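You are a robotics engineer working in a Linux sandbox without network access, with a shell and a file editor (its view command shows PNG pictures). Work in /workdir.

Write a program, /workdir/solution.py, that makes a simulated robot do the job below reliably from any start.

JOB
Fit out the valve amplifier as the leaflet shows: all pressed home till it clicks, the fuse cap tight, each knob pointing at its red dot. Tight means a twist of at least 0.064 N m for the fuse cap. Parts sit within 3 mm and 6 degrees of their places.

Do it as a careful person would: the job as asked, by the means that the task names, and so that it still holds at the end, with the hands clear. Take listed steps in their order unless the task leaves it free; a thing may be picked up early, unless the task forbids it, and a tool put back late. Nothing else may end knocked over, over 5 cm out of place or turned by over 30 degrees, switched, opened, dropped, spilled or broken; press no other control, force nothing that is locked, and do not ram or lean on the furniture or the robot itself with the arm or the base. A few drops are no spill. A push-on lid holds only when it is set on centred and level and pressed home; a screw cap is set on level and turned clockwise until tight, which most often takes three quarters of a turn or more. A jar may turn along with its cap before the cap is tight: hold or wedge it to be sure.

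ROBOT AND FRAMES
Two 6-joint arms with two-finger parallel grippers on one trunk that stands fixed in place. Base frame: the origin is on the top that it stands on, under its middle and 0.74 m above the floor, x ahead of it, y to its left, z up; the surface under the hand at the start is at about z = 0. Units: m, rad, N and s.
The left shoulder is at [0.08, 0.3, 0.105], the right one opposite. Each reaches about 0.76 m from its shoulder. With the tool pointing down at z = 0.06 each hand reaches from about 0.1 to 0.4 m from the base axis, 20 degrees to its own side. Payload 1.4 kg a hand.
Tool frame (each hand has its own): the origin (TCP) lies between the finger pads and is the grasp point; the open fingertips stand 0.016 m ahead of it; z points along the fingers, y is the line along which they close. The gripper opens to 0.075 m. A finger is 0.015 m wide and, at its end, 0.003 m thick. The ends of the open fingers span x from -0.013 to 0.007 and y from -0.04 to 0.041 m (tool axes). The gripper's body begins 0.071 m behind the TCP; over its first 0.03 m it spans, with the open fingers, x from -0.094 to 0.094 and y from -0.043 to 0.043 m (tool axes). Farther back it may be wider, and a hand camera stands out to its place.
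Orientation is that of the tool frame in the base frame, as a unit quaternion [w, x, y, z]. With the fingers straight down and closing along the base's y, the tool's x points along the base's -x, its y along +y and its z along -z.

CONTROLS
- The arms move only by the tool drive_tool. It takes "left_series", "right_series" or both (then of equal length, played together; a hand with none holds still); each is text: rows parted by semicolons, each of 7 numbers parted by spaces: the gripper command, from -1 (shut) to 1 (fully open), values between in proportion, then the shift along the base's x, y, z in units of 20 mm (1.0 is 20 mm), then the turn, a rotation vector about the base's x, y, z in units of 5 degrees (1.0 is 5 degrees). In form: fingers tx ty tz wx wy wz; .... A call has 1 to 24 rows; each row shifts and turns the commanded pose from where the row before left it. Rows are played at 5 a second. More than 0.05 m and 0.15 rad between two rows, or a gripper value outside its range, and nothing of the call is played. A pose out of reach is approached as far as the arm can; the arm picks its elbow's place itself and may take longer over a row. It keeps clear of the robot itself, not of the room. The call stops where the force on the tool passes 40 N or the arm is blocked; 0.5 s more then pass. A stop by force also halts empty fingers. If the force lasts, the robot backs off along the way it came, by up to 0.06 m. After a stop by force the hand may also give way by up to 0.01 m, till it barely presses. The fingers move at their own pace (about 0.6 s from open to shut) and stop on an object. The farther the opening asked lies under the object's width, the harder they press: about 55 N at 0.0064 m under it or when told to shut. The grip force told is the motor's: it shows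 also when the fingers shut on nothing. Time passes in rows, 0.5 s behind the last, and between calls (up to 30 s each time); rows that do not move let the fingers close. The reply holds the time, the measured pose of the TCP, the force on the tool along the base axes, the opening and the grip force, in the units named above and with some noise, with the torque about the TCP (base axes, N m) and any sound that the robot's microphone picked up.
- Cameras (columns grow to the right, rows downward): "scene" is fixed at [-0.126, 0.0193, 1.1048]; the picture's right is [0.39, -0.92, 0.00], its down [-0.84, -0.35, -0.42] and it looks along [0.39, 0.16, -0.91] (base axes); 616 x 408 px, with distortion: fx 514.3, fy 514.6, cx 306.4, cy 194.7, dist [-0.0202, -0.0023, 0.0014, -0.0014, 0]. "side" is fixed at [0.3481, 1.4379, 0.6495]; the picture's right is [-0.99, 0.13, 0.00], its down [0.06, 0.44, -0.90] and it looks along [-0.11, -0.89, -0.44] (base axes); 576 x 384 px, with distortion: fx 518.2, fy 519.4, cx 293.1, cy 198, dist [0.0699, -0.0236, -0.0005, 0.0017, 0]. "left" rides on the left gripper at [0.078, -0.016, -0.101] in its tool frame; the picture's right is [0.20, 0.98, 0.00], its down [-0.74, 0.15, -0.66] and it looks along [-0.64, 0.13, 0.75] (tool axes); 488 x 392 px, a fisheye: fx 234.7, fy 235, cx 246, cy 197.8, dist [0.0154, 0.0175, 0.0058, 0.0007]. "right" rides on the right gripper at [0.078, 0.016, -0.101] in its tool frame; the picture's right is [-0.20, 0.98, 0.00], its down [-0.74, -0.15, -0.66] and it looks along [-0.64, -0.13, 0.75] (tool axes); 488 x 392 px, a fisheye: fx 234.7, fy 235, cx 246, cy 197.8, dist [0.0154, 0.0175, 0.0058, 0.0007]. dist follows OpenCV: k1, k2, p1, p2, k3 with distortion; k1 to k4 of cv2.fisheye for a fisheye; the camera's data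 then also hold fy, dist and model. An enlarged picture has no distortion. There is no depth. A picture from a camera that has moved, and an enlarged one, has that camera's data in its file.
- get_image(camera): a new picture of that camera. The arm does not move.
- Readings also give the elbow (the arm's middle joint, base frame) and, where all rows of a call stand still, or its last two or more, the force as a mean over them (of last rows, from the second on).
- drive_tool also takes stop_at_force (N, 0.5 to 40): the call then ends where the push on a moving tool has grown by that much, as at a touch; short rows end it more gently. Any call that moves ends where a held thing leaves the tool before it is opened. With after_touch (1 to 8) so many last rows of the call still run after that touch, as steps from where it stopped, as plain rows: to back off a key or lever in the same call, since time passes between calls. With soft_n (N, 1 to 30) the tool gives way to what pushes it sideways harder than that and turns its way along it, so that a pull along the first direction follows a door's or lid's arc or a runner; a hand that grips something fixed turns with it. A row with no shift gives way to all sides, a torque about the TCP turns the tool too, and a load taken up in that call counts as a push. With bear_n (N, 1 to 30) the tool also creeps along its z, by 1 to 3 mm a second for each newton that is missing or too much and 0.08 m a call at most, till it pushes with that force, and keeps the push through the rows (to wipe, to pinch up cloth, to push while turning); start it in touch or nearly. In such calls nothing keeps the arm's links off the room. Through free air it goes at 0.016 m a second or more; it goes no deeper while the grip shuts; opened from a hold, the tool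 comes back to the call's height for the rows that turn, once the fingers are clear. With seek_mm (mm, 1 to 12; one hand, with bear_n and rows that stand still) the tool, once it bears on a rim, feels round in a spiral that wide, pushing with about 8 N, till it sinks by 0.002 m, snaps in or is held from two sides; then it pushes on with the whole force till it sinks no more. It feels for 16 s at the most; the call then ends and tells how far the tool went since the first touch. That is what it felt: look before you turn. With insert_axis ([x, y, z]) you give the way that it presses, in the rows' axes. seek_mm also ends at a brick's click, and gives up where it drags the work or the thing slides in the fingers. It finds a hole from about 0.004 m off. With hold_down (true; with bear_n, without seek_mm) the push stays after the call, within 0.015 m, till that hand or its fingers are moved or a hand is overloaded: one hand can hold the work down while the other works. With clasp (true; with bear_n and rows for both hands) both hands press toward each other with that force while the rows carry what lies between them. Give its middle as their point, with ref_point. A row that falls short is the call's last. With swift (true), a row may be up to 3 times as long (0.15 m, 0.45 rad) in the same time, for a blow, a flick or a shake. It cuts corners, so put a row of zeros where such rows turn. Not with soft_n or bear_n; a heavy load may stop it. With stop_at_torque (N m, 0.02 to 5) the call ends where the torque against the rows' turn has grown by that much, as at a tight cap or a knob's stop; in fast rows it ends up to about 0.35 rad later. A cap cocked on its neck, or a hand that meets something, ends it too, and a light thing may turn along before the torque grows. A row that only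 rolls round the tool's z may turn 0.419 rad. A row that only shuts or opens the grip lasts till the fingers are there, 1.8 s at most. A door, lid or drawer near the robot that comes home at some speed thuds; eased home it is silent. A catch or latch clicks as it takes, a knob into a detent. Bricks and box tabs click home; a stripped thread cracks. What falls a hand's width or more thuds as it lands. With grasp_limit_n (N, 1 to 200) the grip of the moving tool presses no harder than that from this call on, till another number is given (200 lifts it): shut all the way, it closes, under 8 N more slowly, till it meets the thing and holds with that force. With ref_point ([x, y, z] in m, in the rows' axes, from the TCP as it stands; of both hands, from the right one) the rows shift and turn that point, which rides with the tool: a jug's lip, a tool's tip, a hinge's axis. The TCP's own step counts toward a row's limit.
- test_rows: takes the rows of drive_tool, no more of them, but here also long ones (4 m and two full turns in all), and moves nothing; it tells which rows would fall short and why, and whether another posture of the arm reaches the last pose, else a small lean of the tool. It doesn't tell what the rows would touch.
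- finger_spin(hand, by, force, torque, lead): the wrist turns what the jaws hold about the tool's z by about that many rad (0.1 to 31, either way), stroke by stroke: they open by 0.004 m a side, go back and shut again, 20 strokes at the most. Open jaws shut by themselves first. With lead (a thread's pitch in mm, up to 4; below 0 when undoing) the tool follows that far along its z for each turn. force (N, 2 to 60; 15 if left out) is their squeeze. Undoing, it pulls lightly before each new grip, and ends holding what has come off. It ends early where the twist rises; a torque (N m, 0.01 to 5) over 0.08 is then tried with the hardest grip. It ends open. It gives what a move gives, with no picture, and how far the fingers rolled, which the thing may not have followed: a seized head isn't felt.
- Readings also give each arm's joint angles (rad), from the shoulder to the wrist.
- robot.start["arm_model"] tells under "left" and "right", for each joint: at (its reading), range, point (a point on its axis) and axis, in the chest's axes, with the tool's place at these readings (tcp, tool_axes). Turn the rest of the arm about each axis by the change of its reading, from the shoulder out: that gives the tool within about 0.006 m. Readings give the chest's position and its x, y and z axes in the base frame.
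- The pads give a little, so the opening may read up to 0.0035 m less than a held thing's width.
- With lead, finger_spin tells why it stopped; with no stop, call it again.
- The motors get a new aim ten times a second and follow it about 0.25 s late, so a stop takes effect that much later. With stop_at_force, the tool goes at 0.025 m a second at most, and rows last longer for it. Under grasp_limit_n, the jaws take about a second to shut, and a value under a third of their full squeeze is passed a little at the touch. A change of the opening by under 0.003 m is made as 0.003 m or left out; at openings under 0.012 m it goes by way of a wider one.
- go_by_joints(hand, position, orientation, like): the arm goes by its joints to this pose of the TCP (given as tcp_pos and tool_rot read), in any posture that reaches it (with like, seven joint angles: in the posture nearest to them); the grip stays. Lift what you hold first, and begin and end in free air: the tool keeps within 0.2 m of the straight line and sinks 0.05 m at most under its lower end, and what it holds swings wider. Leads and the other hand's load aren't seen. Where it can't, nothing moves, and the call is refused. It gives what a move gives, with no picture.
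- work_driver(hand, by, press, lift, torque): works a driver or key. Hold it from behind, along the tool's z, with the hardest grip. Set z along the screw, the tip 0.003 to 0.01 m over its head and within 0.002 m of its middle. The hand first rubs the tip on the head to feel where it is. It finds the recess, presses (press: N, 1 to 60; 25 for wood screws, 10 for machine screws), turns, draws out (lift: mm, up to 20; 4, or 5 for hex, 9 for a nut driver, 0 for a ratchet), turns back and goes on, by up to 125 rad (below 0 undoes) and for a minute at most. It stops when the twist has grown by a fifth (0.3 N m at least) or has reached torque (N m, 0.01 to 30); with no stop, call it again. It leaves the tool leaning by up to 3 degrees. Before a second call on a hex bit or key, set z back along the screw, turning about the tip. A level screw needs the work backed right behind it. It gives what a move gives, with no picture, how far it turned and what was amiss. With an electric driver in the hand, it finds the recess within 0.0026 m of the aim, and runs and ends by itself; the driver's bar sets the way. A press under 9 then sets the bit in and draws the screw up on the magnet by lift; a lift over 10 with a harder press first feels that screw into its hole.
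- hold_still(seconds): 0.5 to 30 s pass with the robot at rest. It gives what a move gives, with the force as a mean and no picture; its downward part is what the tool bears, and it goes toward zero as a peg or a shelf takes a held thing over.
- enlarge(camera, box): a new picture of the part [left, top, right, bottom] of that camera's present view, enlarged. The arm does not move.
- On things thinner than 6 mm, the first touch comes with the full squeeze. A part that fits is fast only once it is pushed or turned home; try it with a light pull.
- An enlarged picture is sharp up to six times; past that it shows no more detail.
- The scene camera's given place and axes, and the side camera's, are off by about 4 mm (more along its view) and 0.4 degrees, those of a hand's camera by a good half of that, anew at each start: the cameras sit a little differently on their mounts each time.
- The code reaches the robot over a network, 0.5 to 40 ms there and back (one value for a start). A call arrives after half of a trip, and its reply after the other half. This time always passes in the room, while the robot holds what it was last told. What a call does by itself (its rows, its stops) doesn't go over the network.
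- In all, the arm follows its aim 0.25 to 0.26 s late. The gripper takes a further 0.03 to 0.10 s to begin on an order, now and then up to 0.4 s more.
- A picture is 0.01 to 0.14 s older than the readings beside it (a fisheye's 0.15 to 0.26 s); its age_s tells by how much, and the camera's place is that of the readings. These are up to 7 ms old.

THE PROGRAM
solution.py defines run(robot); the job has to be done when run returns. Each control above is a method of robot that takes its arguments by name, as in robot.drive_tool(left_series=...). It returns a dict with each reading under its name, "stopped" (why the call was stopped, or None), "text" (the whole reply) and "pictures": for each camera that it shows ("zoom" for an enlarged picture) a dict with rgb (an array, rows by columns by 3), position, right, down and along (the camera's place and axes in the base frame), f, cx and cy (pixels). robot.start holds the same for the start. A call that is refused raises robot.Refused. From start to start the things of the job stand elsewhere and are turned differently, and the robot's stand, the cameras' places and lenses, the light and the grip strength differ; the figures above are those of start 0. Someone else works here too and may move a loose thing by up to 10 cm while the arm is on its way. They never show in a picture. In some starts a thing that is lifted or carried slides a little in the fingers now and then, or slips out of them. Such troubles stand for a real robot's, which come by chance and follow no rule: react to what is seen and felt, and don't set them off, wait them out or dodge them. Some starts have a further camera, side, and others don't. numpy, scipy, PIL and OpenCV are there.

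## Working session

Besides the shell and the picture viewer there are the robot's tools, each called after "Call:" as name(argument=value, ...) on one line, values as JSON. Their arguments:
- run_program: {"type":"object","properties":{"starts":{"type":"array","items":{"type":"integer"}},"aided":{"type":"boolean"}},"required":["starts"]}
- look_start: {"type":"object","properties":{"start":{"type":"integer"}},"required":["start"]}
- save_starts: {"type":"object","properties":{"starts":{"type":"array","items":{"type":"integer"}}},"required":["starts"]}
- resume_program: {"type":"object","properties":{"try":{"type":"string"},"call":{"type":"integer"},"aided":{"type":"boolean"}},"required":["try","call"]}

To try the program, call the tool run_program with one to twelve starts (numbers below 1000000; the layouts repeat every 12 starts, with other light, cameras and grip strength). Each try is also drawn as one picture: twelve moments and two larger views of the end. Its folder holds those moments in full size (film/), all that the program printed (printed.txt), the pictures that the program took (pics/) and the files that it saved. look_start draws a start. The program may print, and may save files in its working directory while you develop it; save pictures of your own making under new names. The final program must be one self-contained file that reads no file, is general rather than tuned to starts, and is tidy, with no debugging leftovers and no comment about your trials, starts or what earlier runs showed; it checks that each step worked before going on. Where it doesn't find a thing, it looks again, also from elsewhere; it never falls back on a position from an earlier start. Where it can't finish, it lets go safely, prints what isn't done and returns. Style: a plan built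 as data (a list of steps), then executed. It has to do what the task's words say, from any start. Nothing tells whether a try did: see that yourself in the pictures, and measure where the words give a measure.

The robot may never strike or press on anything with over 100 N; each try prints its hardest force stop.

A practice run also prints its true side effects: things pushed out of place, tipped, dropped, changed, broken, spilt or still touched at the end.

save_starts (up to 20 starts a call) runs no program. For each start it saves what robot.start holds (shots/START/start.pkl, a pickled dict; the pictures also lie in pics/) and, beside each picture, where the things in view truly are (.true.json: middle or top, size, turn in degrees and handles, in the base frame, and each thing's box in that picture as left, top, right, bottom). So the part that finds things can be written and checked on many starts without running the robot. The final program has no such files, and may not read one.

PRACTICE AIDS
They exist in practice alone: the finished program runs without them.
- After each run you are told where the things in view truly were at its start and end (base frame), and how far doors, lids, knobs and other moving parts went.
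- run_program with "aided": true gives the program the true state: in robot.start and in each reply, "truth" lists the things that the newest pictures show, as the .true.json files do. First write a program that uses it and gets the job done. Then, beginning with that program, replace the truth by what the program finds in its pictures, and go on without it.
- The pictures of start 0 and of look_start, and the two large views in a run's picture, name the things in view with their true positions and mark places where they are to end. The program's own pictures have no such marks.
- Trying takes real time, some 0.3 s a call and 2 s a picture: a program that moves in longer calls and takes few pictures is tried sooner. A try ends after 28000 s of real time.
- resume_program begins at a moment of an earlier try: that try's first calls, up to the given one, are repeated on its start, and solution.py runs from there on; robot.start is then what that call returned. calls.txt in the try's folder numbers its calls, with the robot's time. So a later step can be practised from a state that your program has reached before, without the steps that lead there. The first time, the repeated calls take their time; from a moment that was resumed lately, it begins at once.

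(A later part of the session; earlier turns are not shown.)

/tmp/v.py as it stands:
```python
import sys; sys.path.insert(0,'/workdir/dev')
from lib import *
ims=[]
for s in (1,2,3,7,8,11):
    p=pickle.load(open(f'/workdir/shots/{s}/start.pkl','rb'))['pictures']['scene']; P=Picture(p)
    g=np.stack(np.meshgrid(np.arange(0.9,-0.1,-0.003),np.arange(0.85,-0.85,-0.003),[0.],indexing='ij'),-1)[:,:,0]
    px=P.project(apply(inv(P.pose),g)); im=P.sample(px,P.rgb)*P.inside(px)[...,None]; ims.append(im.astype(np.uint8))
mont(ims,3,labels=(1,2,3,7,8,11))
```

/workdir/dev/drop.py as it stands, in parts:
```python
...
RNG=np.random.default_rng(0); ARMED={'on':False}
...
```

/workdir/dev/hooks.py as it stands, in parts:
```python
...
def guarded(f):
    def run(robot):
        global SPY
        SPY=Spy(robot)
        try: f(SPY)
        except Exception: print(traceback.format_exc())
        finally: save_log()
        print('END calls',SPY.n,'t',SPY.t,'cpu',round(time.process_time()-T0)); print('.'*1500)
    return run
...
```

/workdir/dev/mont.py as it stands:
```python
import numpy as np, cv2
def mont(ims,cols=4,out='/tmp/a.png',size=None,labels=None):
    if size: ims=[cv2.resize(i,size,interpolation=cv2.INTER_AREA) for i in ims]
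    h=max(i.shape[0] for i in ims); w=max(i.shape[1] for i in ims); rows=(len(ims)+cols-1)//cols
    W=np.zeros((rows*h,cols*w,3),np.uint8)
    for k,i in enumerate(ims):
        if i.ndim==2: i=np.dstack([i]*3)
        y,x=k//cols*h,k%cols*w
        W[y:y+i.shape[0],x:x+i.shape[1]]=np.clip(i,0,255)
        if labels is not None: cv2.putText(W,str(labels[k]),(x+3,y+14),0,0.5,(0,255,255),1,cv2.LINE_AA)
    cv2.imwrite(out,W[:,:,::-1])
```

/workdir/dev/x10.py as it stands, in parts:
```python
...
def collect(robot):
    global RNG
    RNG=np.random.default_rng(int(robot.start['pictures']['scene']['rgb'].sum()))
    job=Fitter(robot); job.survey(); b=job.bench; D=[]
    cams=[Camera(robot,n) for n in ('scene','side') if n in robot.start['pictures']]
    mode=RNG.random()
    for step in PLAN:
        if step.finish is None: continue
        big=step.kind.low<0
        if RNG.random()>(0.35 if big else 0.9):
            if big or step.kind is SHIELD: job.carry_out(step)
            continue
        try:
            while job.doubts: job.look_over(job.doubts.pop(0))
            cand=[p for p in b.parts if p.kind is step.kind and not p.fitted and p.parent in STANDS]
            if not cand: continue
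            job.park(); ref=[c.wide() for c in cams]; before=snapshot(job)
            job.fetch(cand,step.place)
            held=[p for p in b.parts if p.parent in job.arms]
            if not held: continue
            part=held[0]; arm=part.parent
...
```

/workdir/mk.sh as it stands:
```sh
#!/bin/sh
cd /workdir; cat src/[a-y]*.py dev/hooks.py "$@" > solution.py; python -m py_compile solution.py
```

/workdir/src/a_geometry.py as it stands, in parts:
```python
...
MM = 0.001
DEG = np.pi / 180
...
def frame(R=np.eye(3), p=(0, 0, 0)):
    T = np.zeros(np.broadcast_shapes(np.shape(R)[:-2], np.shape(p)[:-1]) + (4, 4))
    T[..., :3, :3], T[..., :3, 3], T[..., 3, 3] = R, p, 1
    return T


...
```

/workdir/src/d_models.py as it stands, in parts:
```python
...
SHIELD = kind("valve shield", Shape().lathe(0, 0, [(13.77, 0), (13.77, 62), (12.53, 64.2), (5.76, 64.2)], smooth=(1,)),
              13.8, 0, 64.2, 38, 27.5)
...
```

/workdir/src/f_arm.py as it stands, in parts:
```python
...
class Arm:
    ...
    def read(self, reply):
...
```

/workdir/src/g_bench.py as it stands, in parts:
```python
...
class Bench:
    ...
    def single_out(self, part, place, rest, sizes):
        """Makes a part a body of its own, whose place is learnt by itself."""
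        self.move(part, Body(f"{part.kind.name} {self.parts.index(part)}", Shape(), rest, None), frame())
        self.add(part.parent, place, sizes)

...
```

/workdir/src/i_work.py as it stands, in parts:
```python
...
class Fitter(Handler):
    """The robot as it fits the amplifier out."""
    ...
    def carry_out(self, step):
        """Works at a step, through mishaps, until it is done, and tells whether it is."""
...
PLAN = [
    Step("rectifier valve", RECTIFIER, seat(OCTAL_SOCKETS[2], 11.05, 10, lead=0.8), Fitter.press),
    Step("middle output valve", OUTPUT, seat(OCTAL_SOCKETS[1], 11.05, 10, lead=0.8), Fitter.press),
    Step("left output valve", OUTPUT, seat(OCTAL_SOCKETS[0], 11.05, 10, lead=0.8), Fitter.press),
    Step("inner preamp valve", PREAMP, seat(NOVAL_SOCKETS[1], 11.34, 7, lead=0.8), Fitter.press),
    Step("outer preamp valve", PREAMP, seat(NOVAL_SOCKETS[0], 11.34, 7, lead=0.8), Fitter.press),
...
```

View /tmp/m.png

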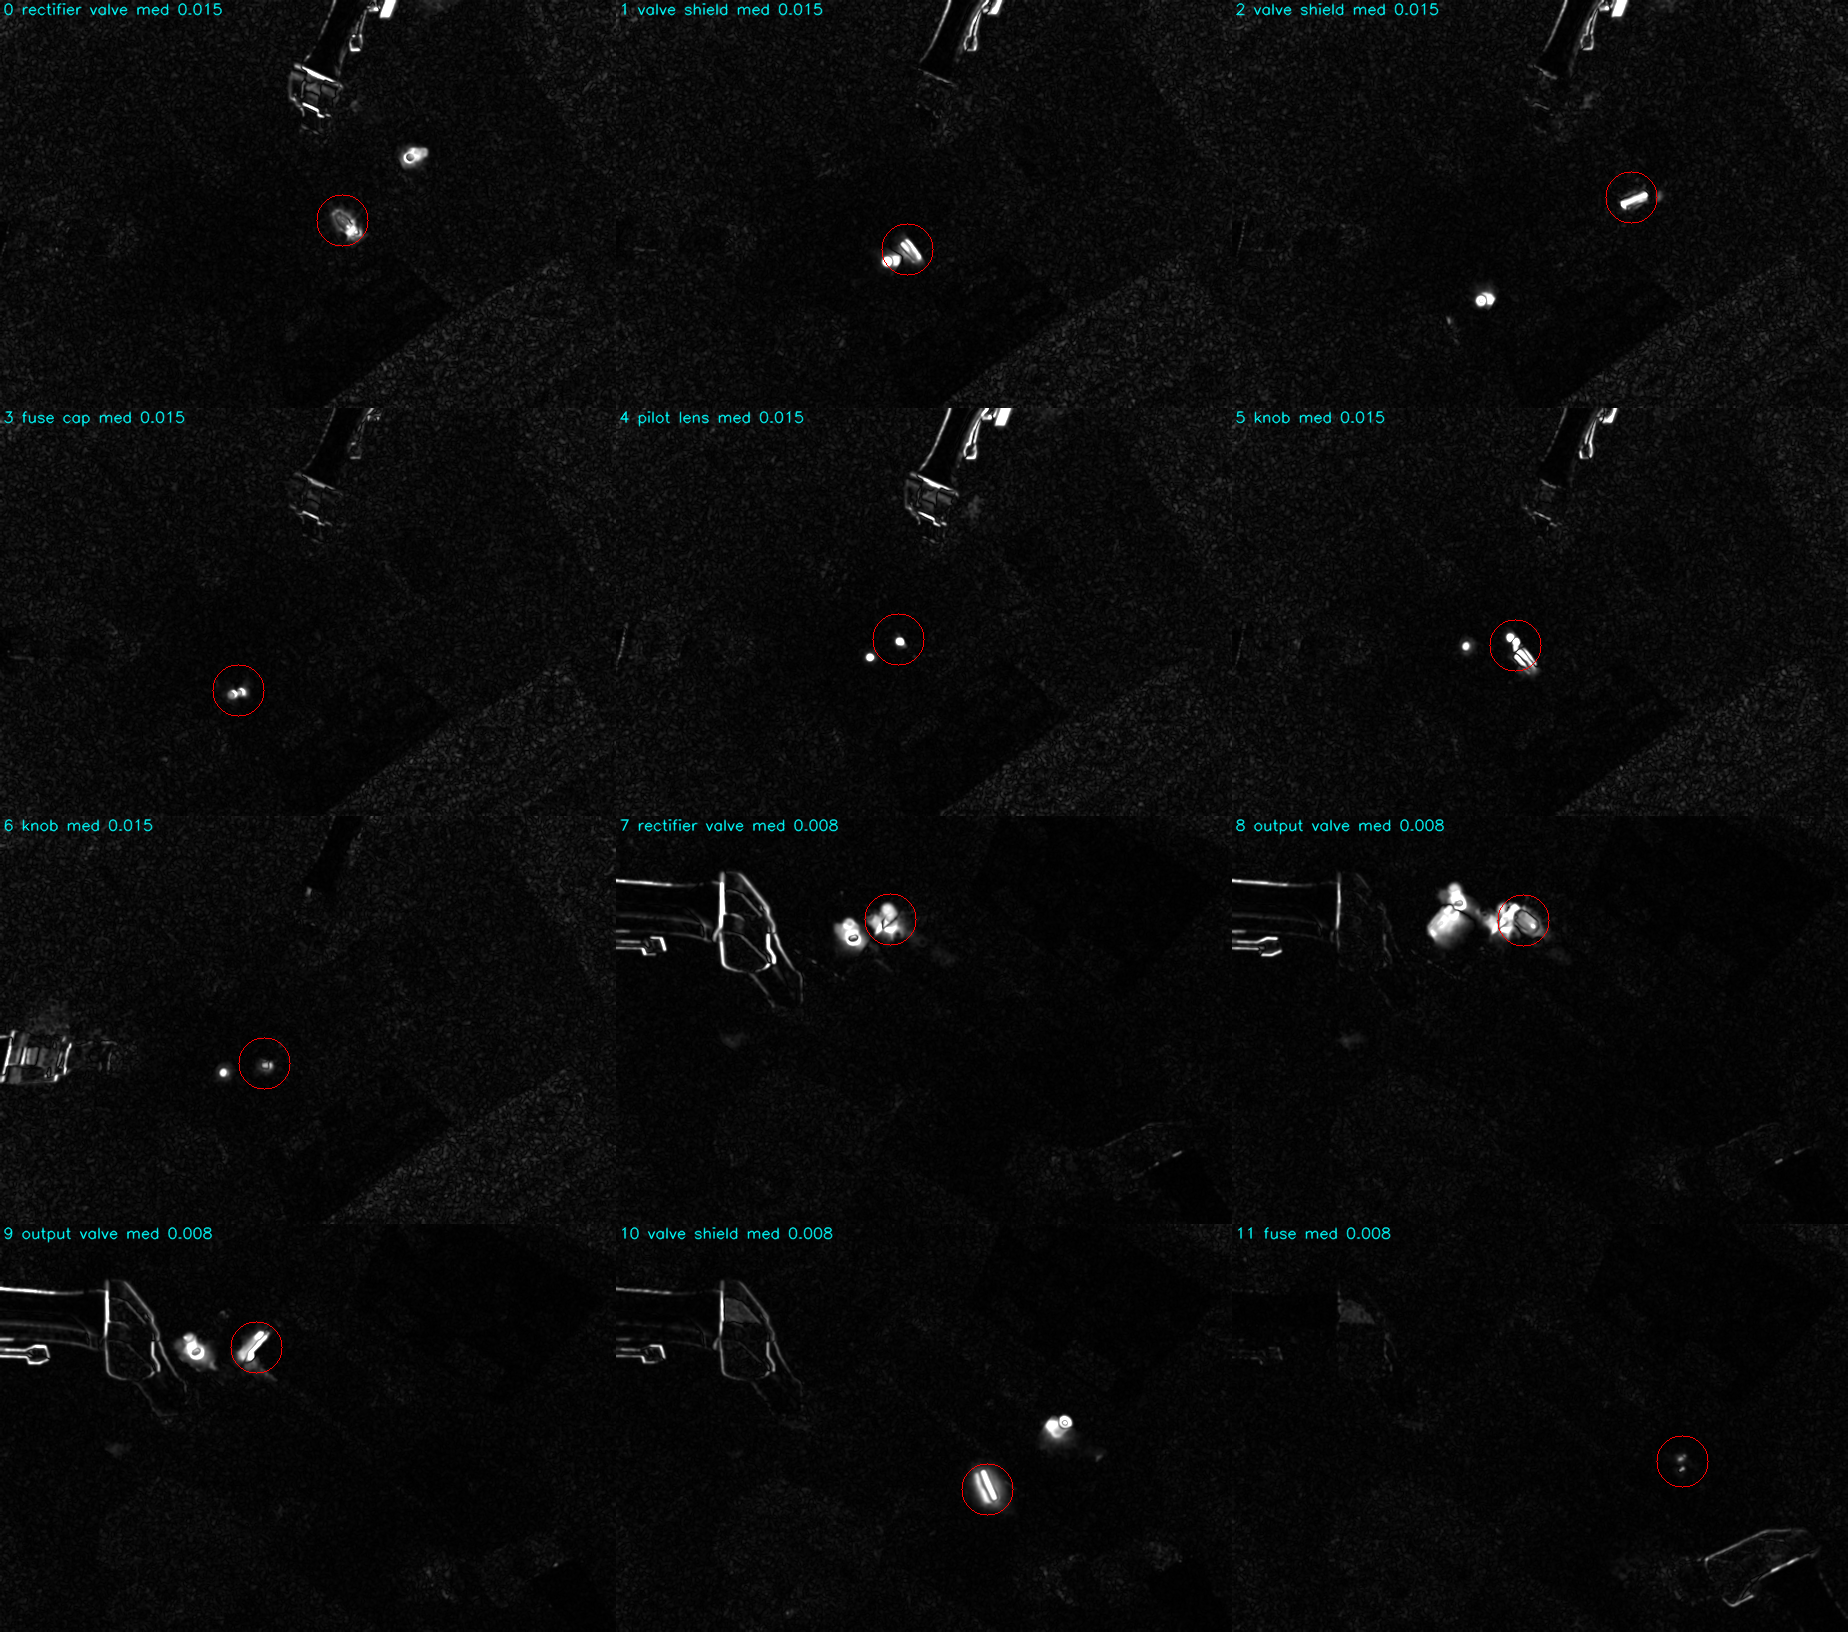

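```bash
cd /workdir && grep -n "stopped\|does not get" runs/025_start60/printed.txt | cut -c1-220; grep -n -B8 "trouble the hand does not get" runs/025_start60/printed.txt | cut -c1-160; python dev/v.py runs/025_start60 | cut -c1-250 | head -30
```

```text
210:   !524 drive_tool ['stopped in row 1 (left hand): the held thing left the tool; the commanded pose is now the measured one']
211:middle output valve: the left arm was stopped: stopped in row 1 (left hand): the held thing left the tool; the commanded pose is now the measured one
235:   !618 drive_tool ['heard: thud', 'stopped in row 5 (left hand): the held thing left the tool; the commanded pose is now the measured one']
236:middle output valve: the left arm was stopped: stopped in row 5 (left hand): the held thing left the tool; the commanded pose is now the measured one
245:   !659 drive_tool ['stopped in row 3 (left hand): the held thing left the tool; the commanded pose is now the measured one']
246:middle output valve: the left arm was stopped: stopped in row 3 (left hand): the held thing left the tool; the commanded pose is now the measured one
275:   !770 drive_tool ['left hand out of reach, approached as far as the arm can: row 2 (row 2: joint 4 at its end (1 is at the shoulder); short by 0.007 m and 0.017 rad)', 'stopped in row 3 (left hand): the arm was blo
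276:middle output valve: the left arm was stopped: stopped in row 3 (left hand): the arm was blocked (hand on something outside); the commanded pose is now the measured one
289:   !794 drive_tool ['stopped in row 5 (left hand): the force on the tool passed its limit at 40 N (the readings are from after the stop); the commanded pose is now the measured one']
290:middle output valve: the left arm was stopped: stopped in row 5 (left hand): the force on the tool passed its limit at 40 N (the readings are from after the stop); the commanded pose is now the measured one
421:trouble the hand does not get to the fuse
451:trouble the hand does not get to the knob
413-    lose(valve shield) @1132 t 2105 cpu 1035
414-DROPPED valve shield [('valve shield', [0.336, 0.408, 0.128], 90, -6.0)]
415-    vantage([0.34 0.41 0.13]) -> left
416-    vantage([0.34 0.41 0.13]) -> left
417-    vantage([0.34 0.41 0.13]) -> left
418-    choose() -> [left fuse cost 4.4 lean 0 on chassis]
419- take([left fuse cost 4.4 lean 0 on chassis]) @1154 t 2143 cpu 1037
420-    choose() -> [left fuse cost 4.6 lean 0 on chassis]
421:trouble the hand does not get to the fuse
--
443-    lose(pilot lens) @1280 t 2320 cpu 1046
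444-DROPPED pilot lens [('pilot lens', [0.257, 0.095, 0.009], 119, 112.0)]
445-    vantage([0.26 0.1  0.01]) -> left
446-    vantage([0.26 0.1  0.01]) -> right
447-    vantage([0.26 0.1  0.01]) -> left
448-    choose() -> [left knob cost 5.3 lean 10 on chassis]
449- take([left knob cost 5.3 lean 10 on chassis]) @1310 t 2382 cpu 1050
450-    choose() -> [left knob cost 5.3 lean 10 on chassis]
451:trouble the hand does not get to the knobTraceback (most recent call last):
  File "/workdir/dev/v.py", line 35, in <module>
    last=gs+s.split('-> ')[1][1:]
         ^^
NameError: name 'gs' is not defined. Did you mean: 'os'?
```

```bash
cd /workdir && sed -n 1,300p runs/025_start60/printed.txt | grep -v "^     push\|^    search\|^    vantage\|gauge\|watch" | cut -c1-170 | sed -n 8,130p
```

```text
 [ 0.7   0.75]]) @26 t 21 cpu 29
 look_over(parts board) @28 t 21 cpu 31
 look_over(valve block) @40 t 58 cpu 33
    lose(output valve) @46 t 71 cpu 35
    choose() -> [left rectifier valve cost 0.7 lean 10 on chassis]
 take([left rectifier valve cost 0.7 lean 10 on chassis]) @53 t 77 cpu 36
    choose() -> [left rectifier valve cost 0.7 lean 10 on chassis]
    choose() -> [left rectifier valve cost 0.3 lean 10 on chassis]
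   !84 drive_tool ['heard: thud']
DROP at [343. 235. 318.] row 13 of 20
the held thing left the tool (harness)
 back_off() @85 t 108 cpu 38
    lose(rectifier valve) @87 t 110 cpu 38
DROPPED rectifier valve [('rectifier valve', [0.316, 0.254, 0.075], 95, 101.0)]
carry_out(middle output valve) @103 t 135 cpu 40
 hunt(output valve) @103 t 135 cpu 40
    choose() -> [left output valve cost 1.0 lean 10 on chassis]
 take([left output valve cost 1.0 lean 10 on chassis]) @107 t 140 cpu 52
    choose() -> [left output valve cost 1.4 lean 10 on chassis]
 fit(output valve, middle output valve) @136 t 175 cpu 54
    choose() -> [left output valve cost 0.7 lean 10 on chassis]
    choose() -> [left output valve cost 0.7 lean 10 on chassis]
   !198 drive_tool ['heard: snap']
middle output valve: the output valve does not sit right
 back_off() @207 t 273 cpu 60
    choose() -> [left output valve cost 2.7 lean 20 on chassis]
 take([left output valve cost 2.7 lean 20 on chassis]) @210 t 276 cpu 60
    lose(output valve) @214 t 279 cpu 61
middle output valve: the output valve is not where it was
 back_off() @214 t 279 cpu 61
 look_over(chassis) @214 t 279 cpu 61
 hunt(output valve) @218 t 287 cpu 62
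middle output valve: no free way
 back_off() @294 t 607 cpu 302
 hunt(output valve) @294 t 607 cpu 302
middle output valve: no free way
 back_off() @369 t 918 cpu 544
 hunt(output valve) @369 t 918 cpu 544
middle output valve: no free way
 back_off() @444 t 1223 cpu 792
 hunt(output valve) @444 t 1223 cpu 792
    choose() -> 
    choose() -> [left output valve cost 9.0 lean 90 on table]
 take([left output valve cost 9.0 lean 90 on table]) @495 t 1383 cpu 937
    choose() -> [left output valve cost 9.0 lean 90 on table]
 put_down(output valve) @523 t 1434 cpu 940
    choose() -> [left output valve cost 5.8 lean 90 on table]
   !524 drive_tool ['stopped in row 1 (left hand): the held thing left the tool; the commanded pose is now the measured one']
middle output valve: the left arm was stopped: stopped in row 1 (left hand): the held thing left the tool; the commanded pose is now the measured one
 back_off() @524 t 1438 cpu 943
    lose(output valve) @526 t 1440 cpu 943
 hunt(output valve) @528 t 1444 cpu 943
    choose() -> 
    choose() -> [left output valve cost 10.2 lean 110 on table]
 take([left output valve cost 10.2 lean 110 on table]) @532 t 1448 cpu 956
    choose() -> [left output valve cost 10.3 lean 110 on table]
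 put_down(output valve) @559 t 1482 cpu 958
    choose() -> [left output valve cost 6.0 lean 110 on table]
    choose() -> [left output valve cost 6.2 lean 111 on table]
    choose() -> [left output valve cost 6.5 lean 60 on valve block]
 take([left output valve cost 6.5 lean 60 on valve block]) @586 t 1507 cpu 965
    choose() -> [left output valve cost 6.5 lean 60 on valve block]
 put_down(output valve) @617 t 1537 cpu 967
    choose() -> [left output valve cost 1.8 lean 60 on valve block]
   !618 drive_tool ['heard: thud', 'stopped in row 5 (left hand): the held thing left the tool; the commanded pose is now the measured one']
middle output valve: the left arm was stopped: stopped in row 5 (left hand): the held thing left the tool; the commanded pose is now the measured one
 back_off() @618 t 1538 cpu 968
    lose(output valve) @620 t 1541 cpu 968
 hunt(output valve) @622 t 1545 cpu 968
    choose() -> [left output valve cost 7.2 lean 70 on valve block]
 take([left output valve cost 7.2 lean 70 on valve block]) @629 t 1553 cpu 980
    choose() -> [left output valve cost 7.2 lean 70 on valve block]
   !659 drive_tool ['stopped in row 3 (left hand): the held thing left the tool; the commanded pose is now the measured one']
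middle output valve: the left arm was stopped: stopped in row 3 (left hand): the held thing left the tool; the commanded pose is now the measured one
 back_off() @659 t 1586 cpu 983
    lose(output valve) @661 t 1589 cpu 983
 hunt(output valve) @663 t 1593 cpu 983
    choose() -> [left output valve cost 8.0 lean 60 on valve block]
 take([left output valve cost 8.0 lean 60 on valve block]) @668 t 1602 cpu 994
    choose() -> [left output valve cost 8.1 lean 60 on valve block]
 put_down(output valve) @697 t 1635 cpu 997
    choose() -> [left output valve cost 1.8 lean 60 on valve block]
    choose() -> [left output valve cost 1.8 lean 60 on valve block]
    choose() -> [left output valve cost 1.6 lean 10 on chassis]
 take([left output valve cost 1.6 lean 10 on chassis]) @723 t 1661 cpu 999
    choose() -> [left output valve cost 1.9 lean 10 on chassis]
 fit(output valve, middle output valve) @752 t 1687 cpu 1002
    choose() -> [left output valve cost 1.2 lean 10 on chassis]
    choose() -> [left output valve cost 1.1 lean 10 on chassis]
   !770 drive_tool ['left hand out of reach, approached as far as the arm can: row 2 (row 2: joint 4 at its end (1 is at the shoulder); short by 0.007 m and 0.017 rad)', 
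middle output valve: the left arm was stopped: stopped in row 3 (left hand): the arm was blocked (hand on something outside); the commanded pose is now the measured one
 back_off() @770 t 1707 cpu 1004
 fit(output valve, middle output valve) @773 t 1712 cpu 1004
    choose() -> [left output valve cost 2.8 lean 10 on chassis]
    choose() -> [left output valve cost 3.0 lean 7 on chassis]
   !790 drive_tool ['left hand out of reach, approached as far as the arm can: row 1 (row 1: joint 4 at its end (1 is at the shoulder); short by 0.011 m and 0.052 rad)']
   !791 drive_tool ['left hand out of reach, approached as far as the arm can: row 1 (row 1: joint 4 at its end (1 is at the shoulder); short by 0.009 m and 0.052 rad)']
   !792 drive_tool ['left hand out of reach, approached as far as the arm can: row 1 (row 1: joint 4 at its end (1 is at the shoulder); short by 0.011 m and 0.052 rad)']
   !793 drive_tool ['left hand out of reach, approached as far as the arm can: row 3 (row 3: joint 4 at its end (1 is at the shoulder); short by 0.006 m and 0.017 rad)']
   !794 drive_tool ['stopped in row 5 (left hand): the force on the tool passed its limit at 40 N (the readings are from after the stop); the commanded pose is now the me
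middle output valve: the left arm was stopped: stopped in row 5 (left hand): the force on the tool passed its limit at 40 N (the readings are from after the stop); the co
carry_out(left output valve) @794 t 1732 cpu 1007
 put_down(output valve) @794 t 1732 cpu 1007
    choose() -> [left output valve cost 1.3 lean 7 on valve block]
    choose() -> [left output valve cost 1.3 lean 6 on valve block]
```

```bash
cd /workdir && ls runs/025_start60/pics | sed -n 1,4p; grep -n "" runs/025_start60/calls.txt | sed -n '512,526p;608,620p;650,660p' | cut -d: -f2 | tr '\n' ';'; ls runs/025_start60/pics | grep -v json | wc -l;  ls runs/025_start60/pics | grep -v json | tail -3
```

```text
000_left.json
000_left.png
000_right.json
000_right.png
512 1425.8 s drive_tool;513 1426.5 s drive_tool;514 1427.2 s drive_tool;515 1428.0 s drive_tool;516 1428.7 s drive_tool;517 1428.7 s get_image;518 1428.7 s enlarge;519 1429.8 s drive_tool;520 1431.0 s drive_tool;521 1431.9 s drive_tool;522 1433.2 s drive_tool;523 1434.3 s drive_tool;524 1437.8 s drive_tool;525 1438.9 s drive_tool;526 1440.0 s drive_tool;608 1528.8 s get_image;609 1528.9 s enlarge;610 1530.0 s drive_tool;611 1530.7 s drive_tool;612 1531.4 s drive_tool;613 1532.1 s drive_tool;614 1533.2 s drive_tool;615 1534.2 s drive_tool;616 1535.5 s drive_tool;617 1536.6 s drive_tool;618 1538.5 s drive_tool;619 1539.6 s drive_tool;620 1540.7 s drive_tool;650 1578.5 s get_image;651 1578.6 s enlarge;652 1579.5 s drive_tool;653 1580.2 s drive_tool;654 1581.0 s drive_tool;655 1581.7 s drive_tool;656 1582.8 s drive_tool;657 1583.7 s drive_tool;658 1585.0 s drive_tool;659 1586.5 s drive_tool;660 1587.6 s drive_tool;505
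990_zoom.png
993_left.png
994_zoom.png
```

```bash
cd /workdir/dev && ls ../runs/025_start60/pics | grep png | grep -E "^(5[0-2]|6[0-9])" | tr '\n' ' ' | cut -c1-900; python - <<'E'
import cv2,glob,os
from mont import mont
import numpy as np
ims=[];lab=[]
for n in (508,509,517,518,527,553,554,608,609,621,650,651,662,691,692):
    for f in glob.glob(f'/workdir/runs/025_start60/pics/{n:03d}_*.png'):
        ims.append((255*(cv2.imread(f)[...,::-1]/255.)**0.7).astype(np.uint8)); lab.append(os.path.basename(f))
mont(ims,4,'/tmp/m.png',(400,350),lab)
E
```

```text
503_left.png 504_zoom.png 505_zoom.png 506_zoom.png 510_left.png 511_zoom.png 513_zoom.png 514_zoom.png 518_left.png 519_zoom.png 520_zoom.png 521_zoom.png 524_left.png 525_zoom.png 526_zoom.png 527_zoom.png 605_left.png 606_zoom.png 612_left.png 613_zoom.png 621_left.png 622_zoom.png 626_left.png 627_zoom.png 633_left.png 634_zoom.png 650_left.png 651_zoom.png 654_left.png 655_zoom.png 661_left.png 662_zoom.png 668_left.png 669_zoom.png 686_left.png 687_zoom.png 688_zoom.png 689_zoom.png 692_left.png 693_zoom.png 697_left.png 698_zoom.png 
```

View /tmp/m.png

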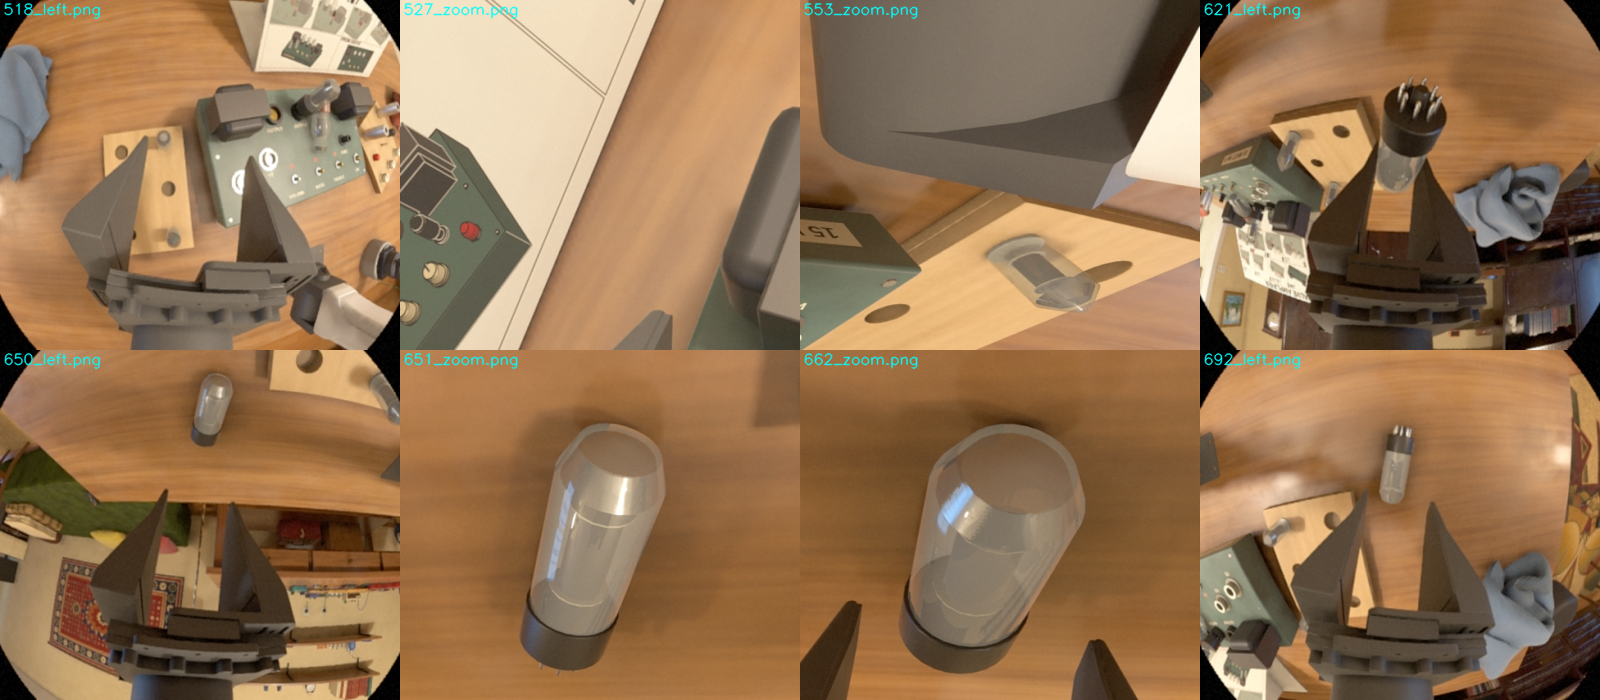

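```bash
cd /workdir/dev && python - <<'E'
import cv2,glob,os,json
from mont import mont
import numpy as np
d='/workdir/runs/025_start60/'
calls=[l.split() for l in open(d+'calls.txt') if l[0].isdigit()]
pc=[int(c[0]) for c in calls if c[-1] in('get_image','enlarge')]
files=sorted([f for f in glob.glob(d+'pics/*.png') if not os.path.basename(f).startswith('000')],key=lambda f:int(os.path.basename(f).split('_')[0]))
print(len(pc),len(files))
m=dict(zip(pc,files)); ims=[];lab=[]
for n in (517,518,529,530,608,609,623,624,650,651,664,665):
    k=min(m,key=lambda c:abs(c-n)); f=m[k]
    ims.append((255*(cv2.imread(f)[...,::-1]/255.)**0.7).astype(np.uint8)); lab.append(str(k))
mont(ims,4,'/tmp/m.png',(400,350),lab)
E
```

```text
501 501
```

View /tmp/m.png

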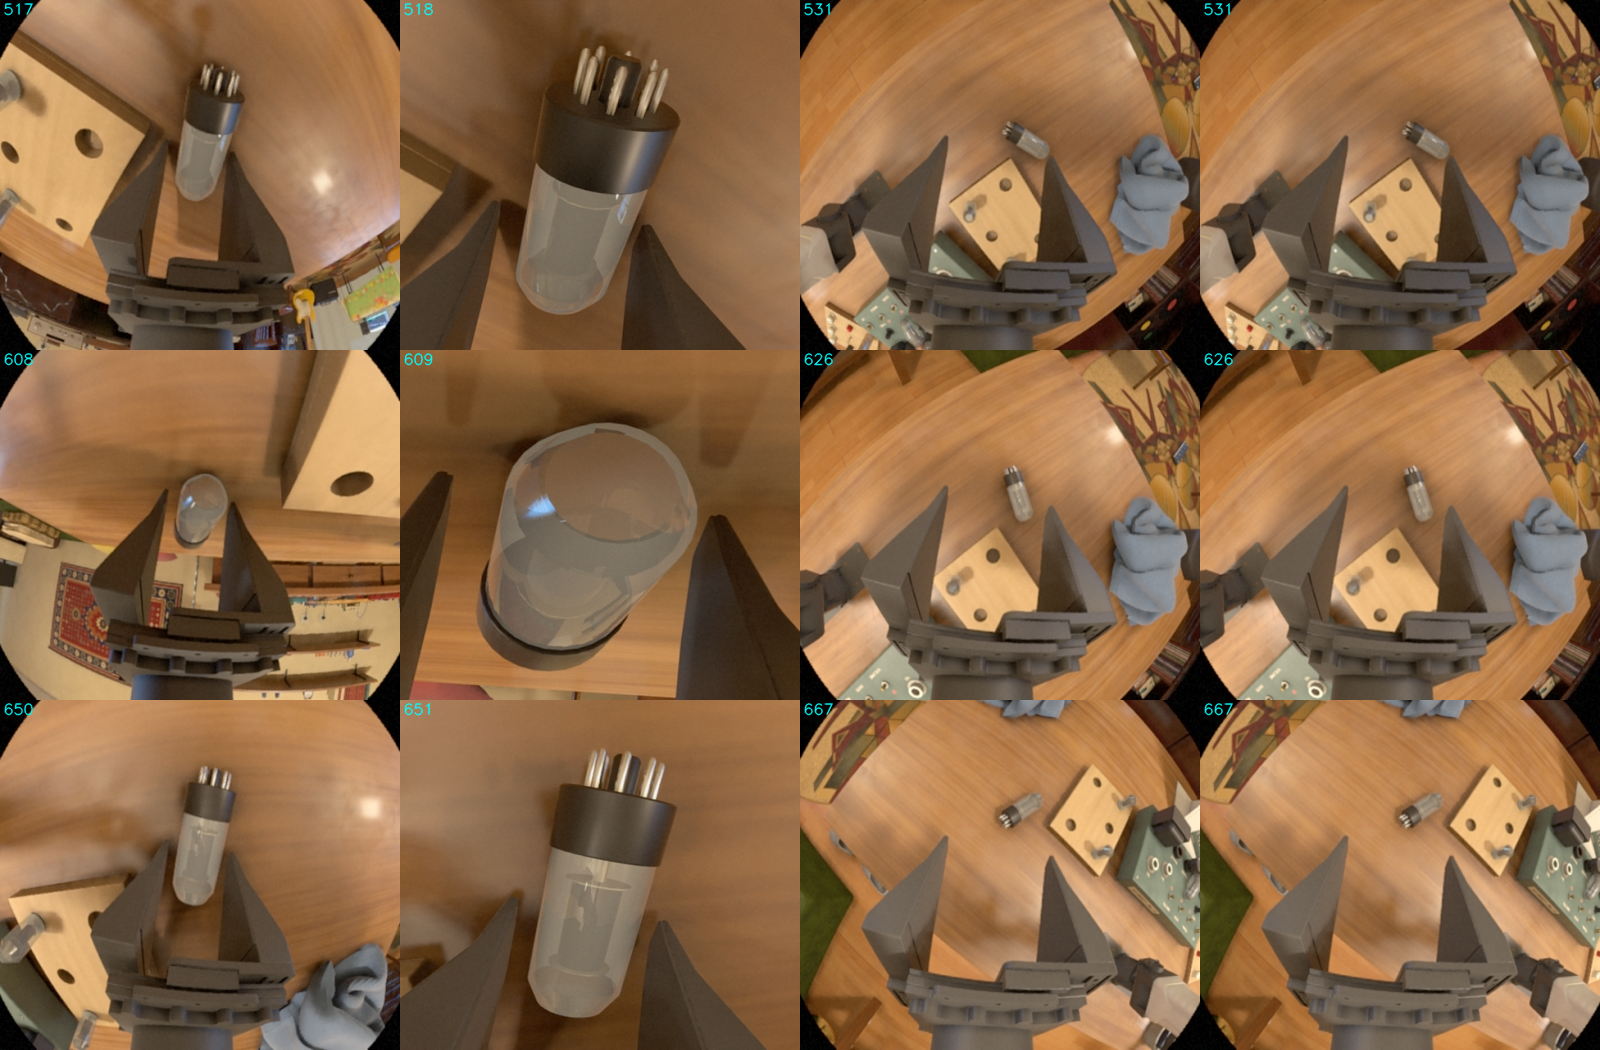

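```bash
cd /workdir && python - <<'E'
s=open('dev/x10.py').read()
s=s.replace("""        if RNG.random()>(0.35 if big else 0.9):
            if big or step.kind is SHIELD: job.carry_out(step)
            continue
""","""        if PLAN.index(step)<first:
            if step is not PLAN[2]: job.carry_out(step)
            continue
        if step is PLAN[-1]: continue
""").replace("mode=RNG.random()","first=int(RNG.integers(0,4)); Fitter.hunt=lambda self,part: job.bench.single_out(part,np.r_[2,2,0],frame(),(MM,MM,DEG))")
open('dev/x10.py','w').write(s)
s=open('dev/hooks.py').read()
s=s.replace("print('.'*1500)","print('.'*900)")
open('dev/hooks.py','w').write(s)
E
./mk.sh dev/drop.py dev/x10.py
```

```text
(no output)
```

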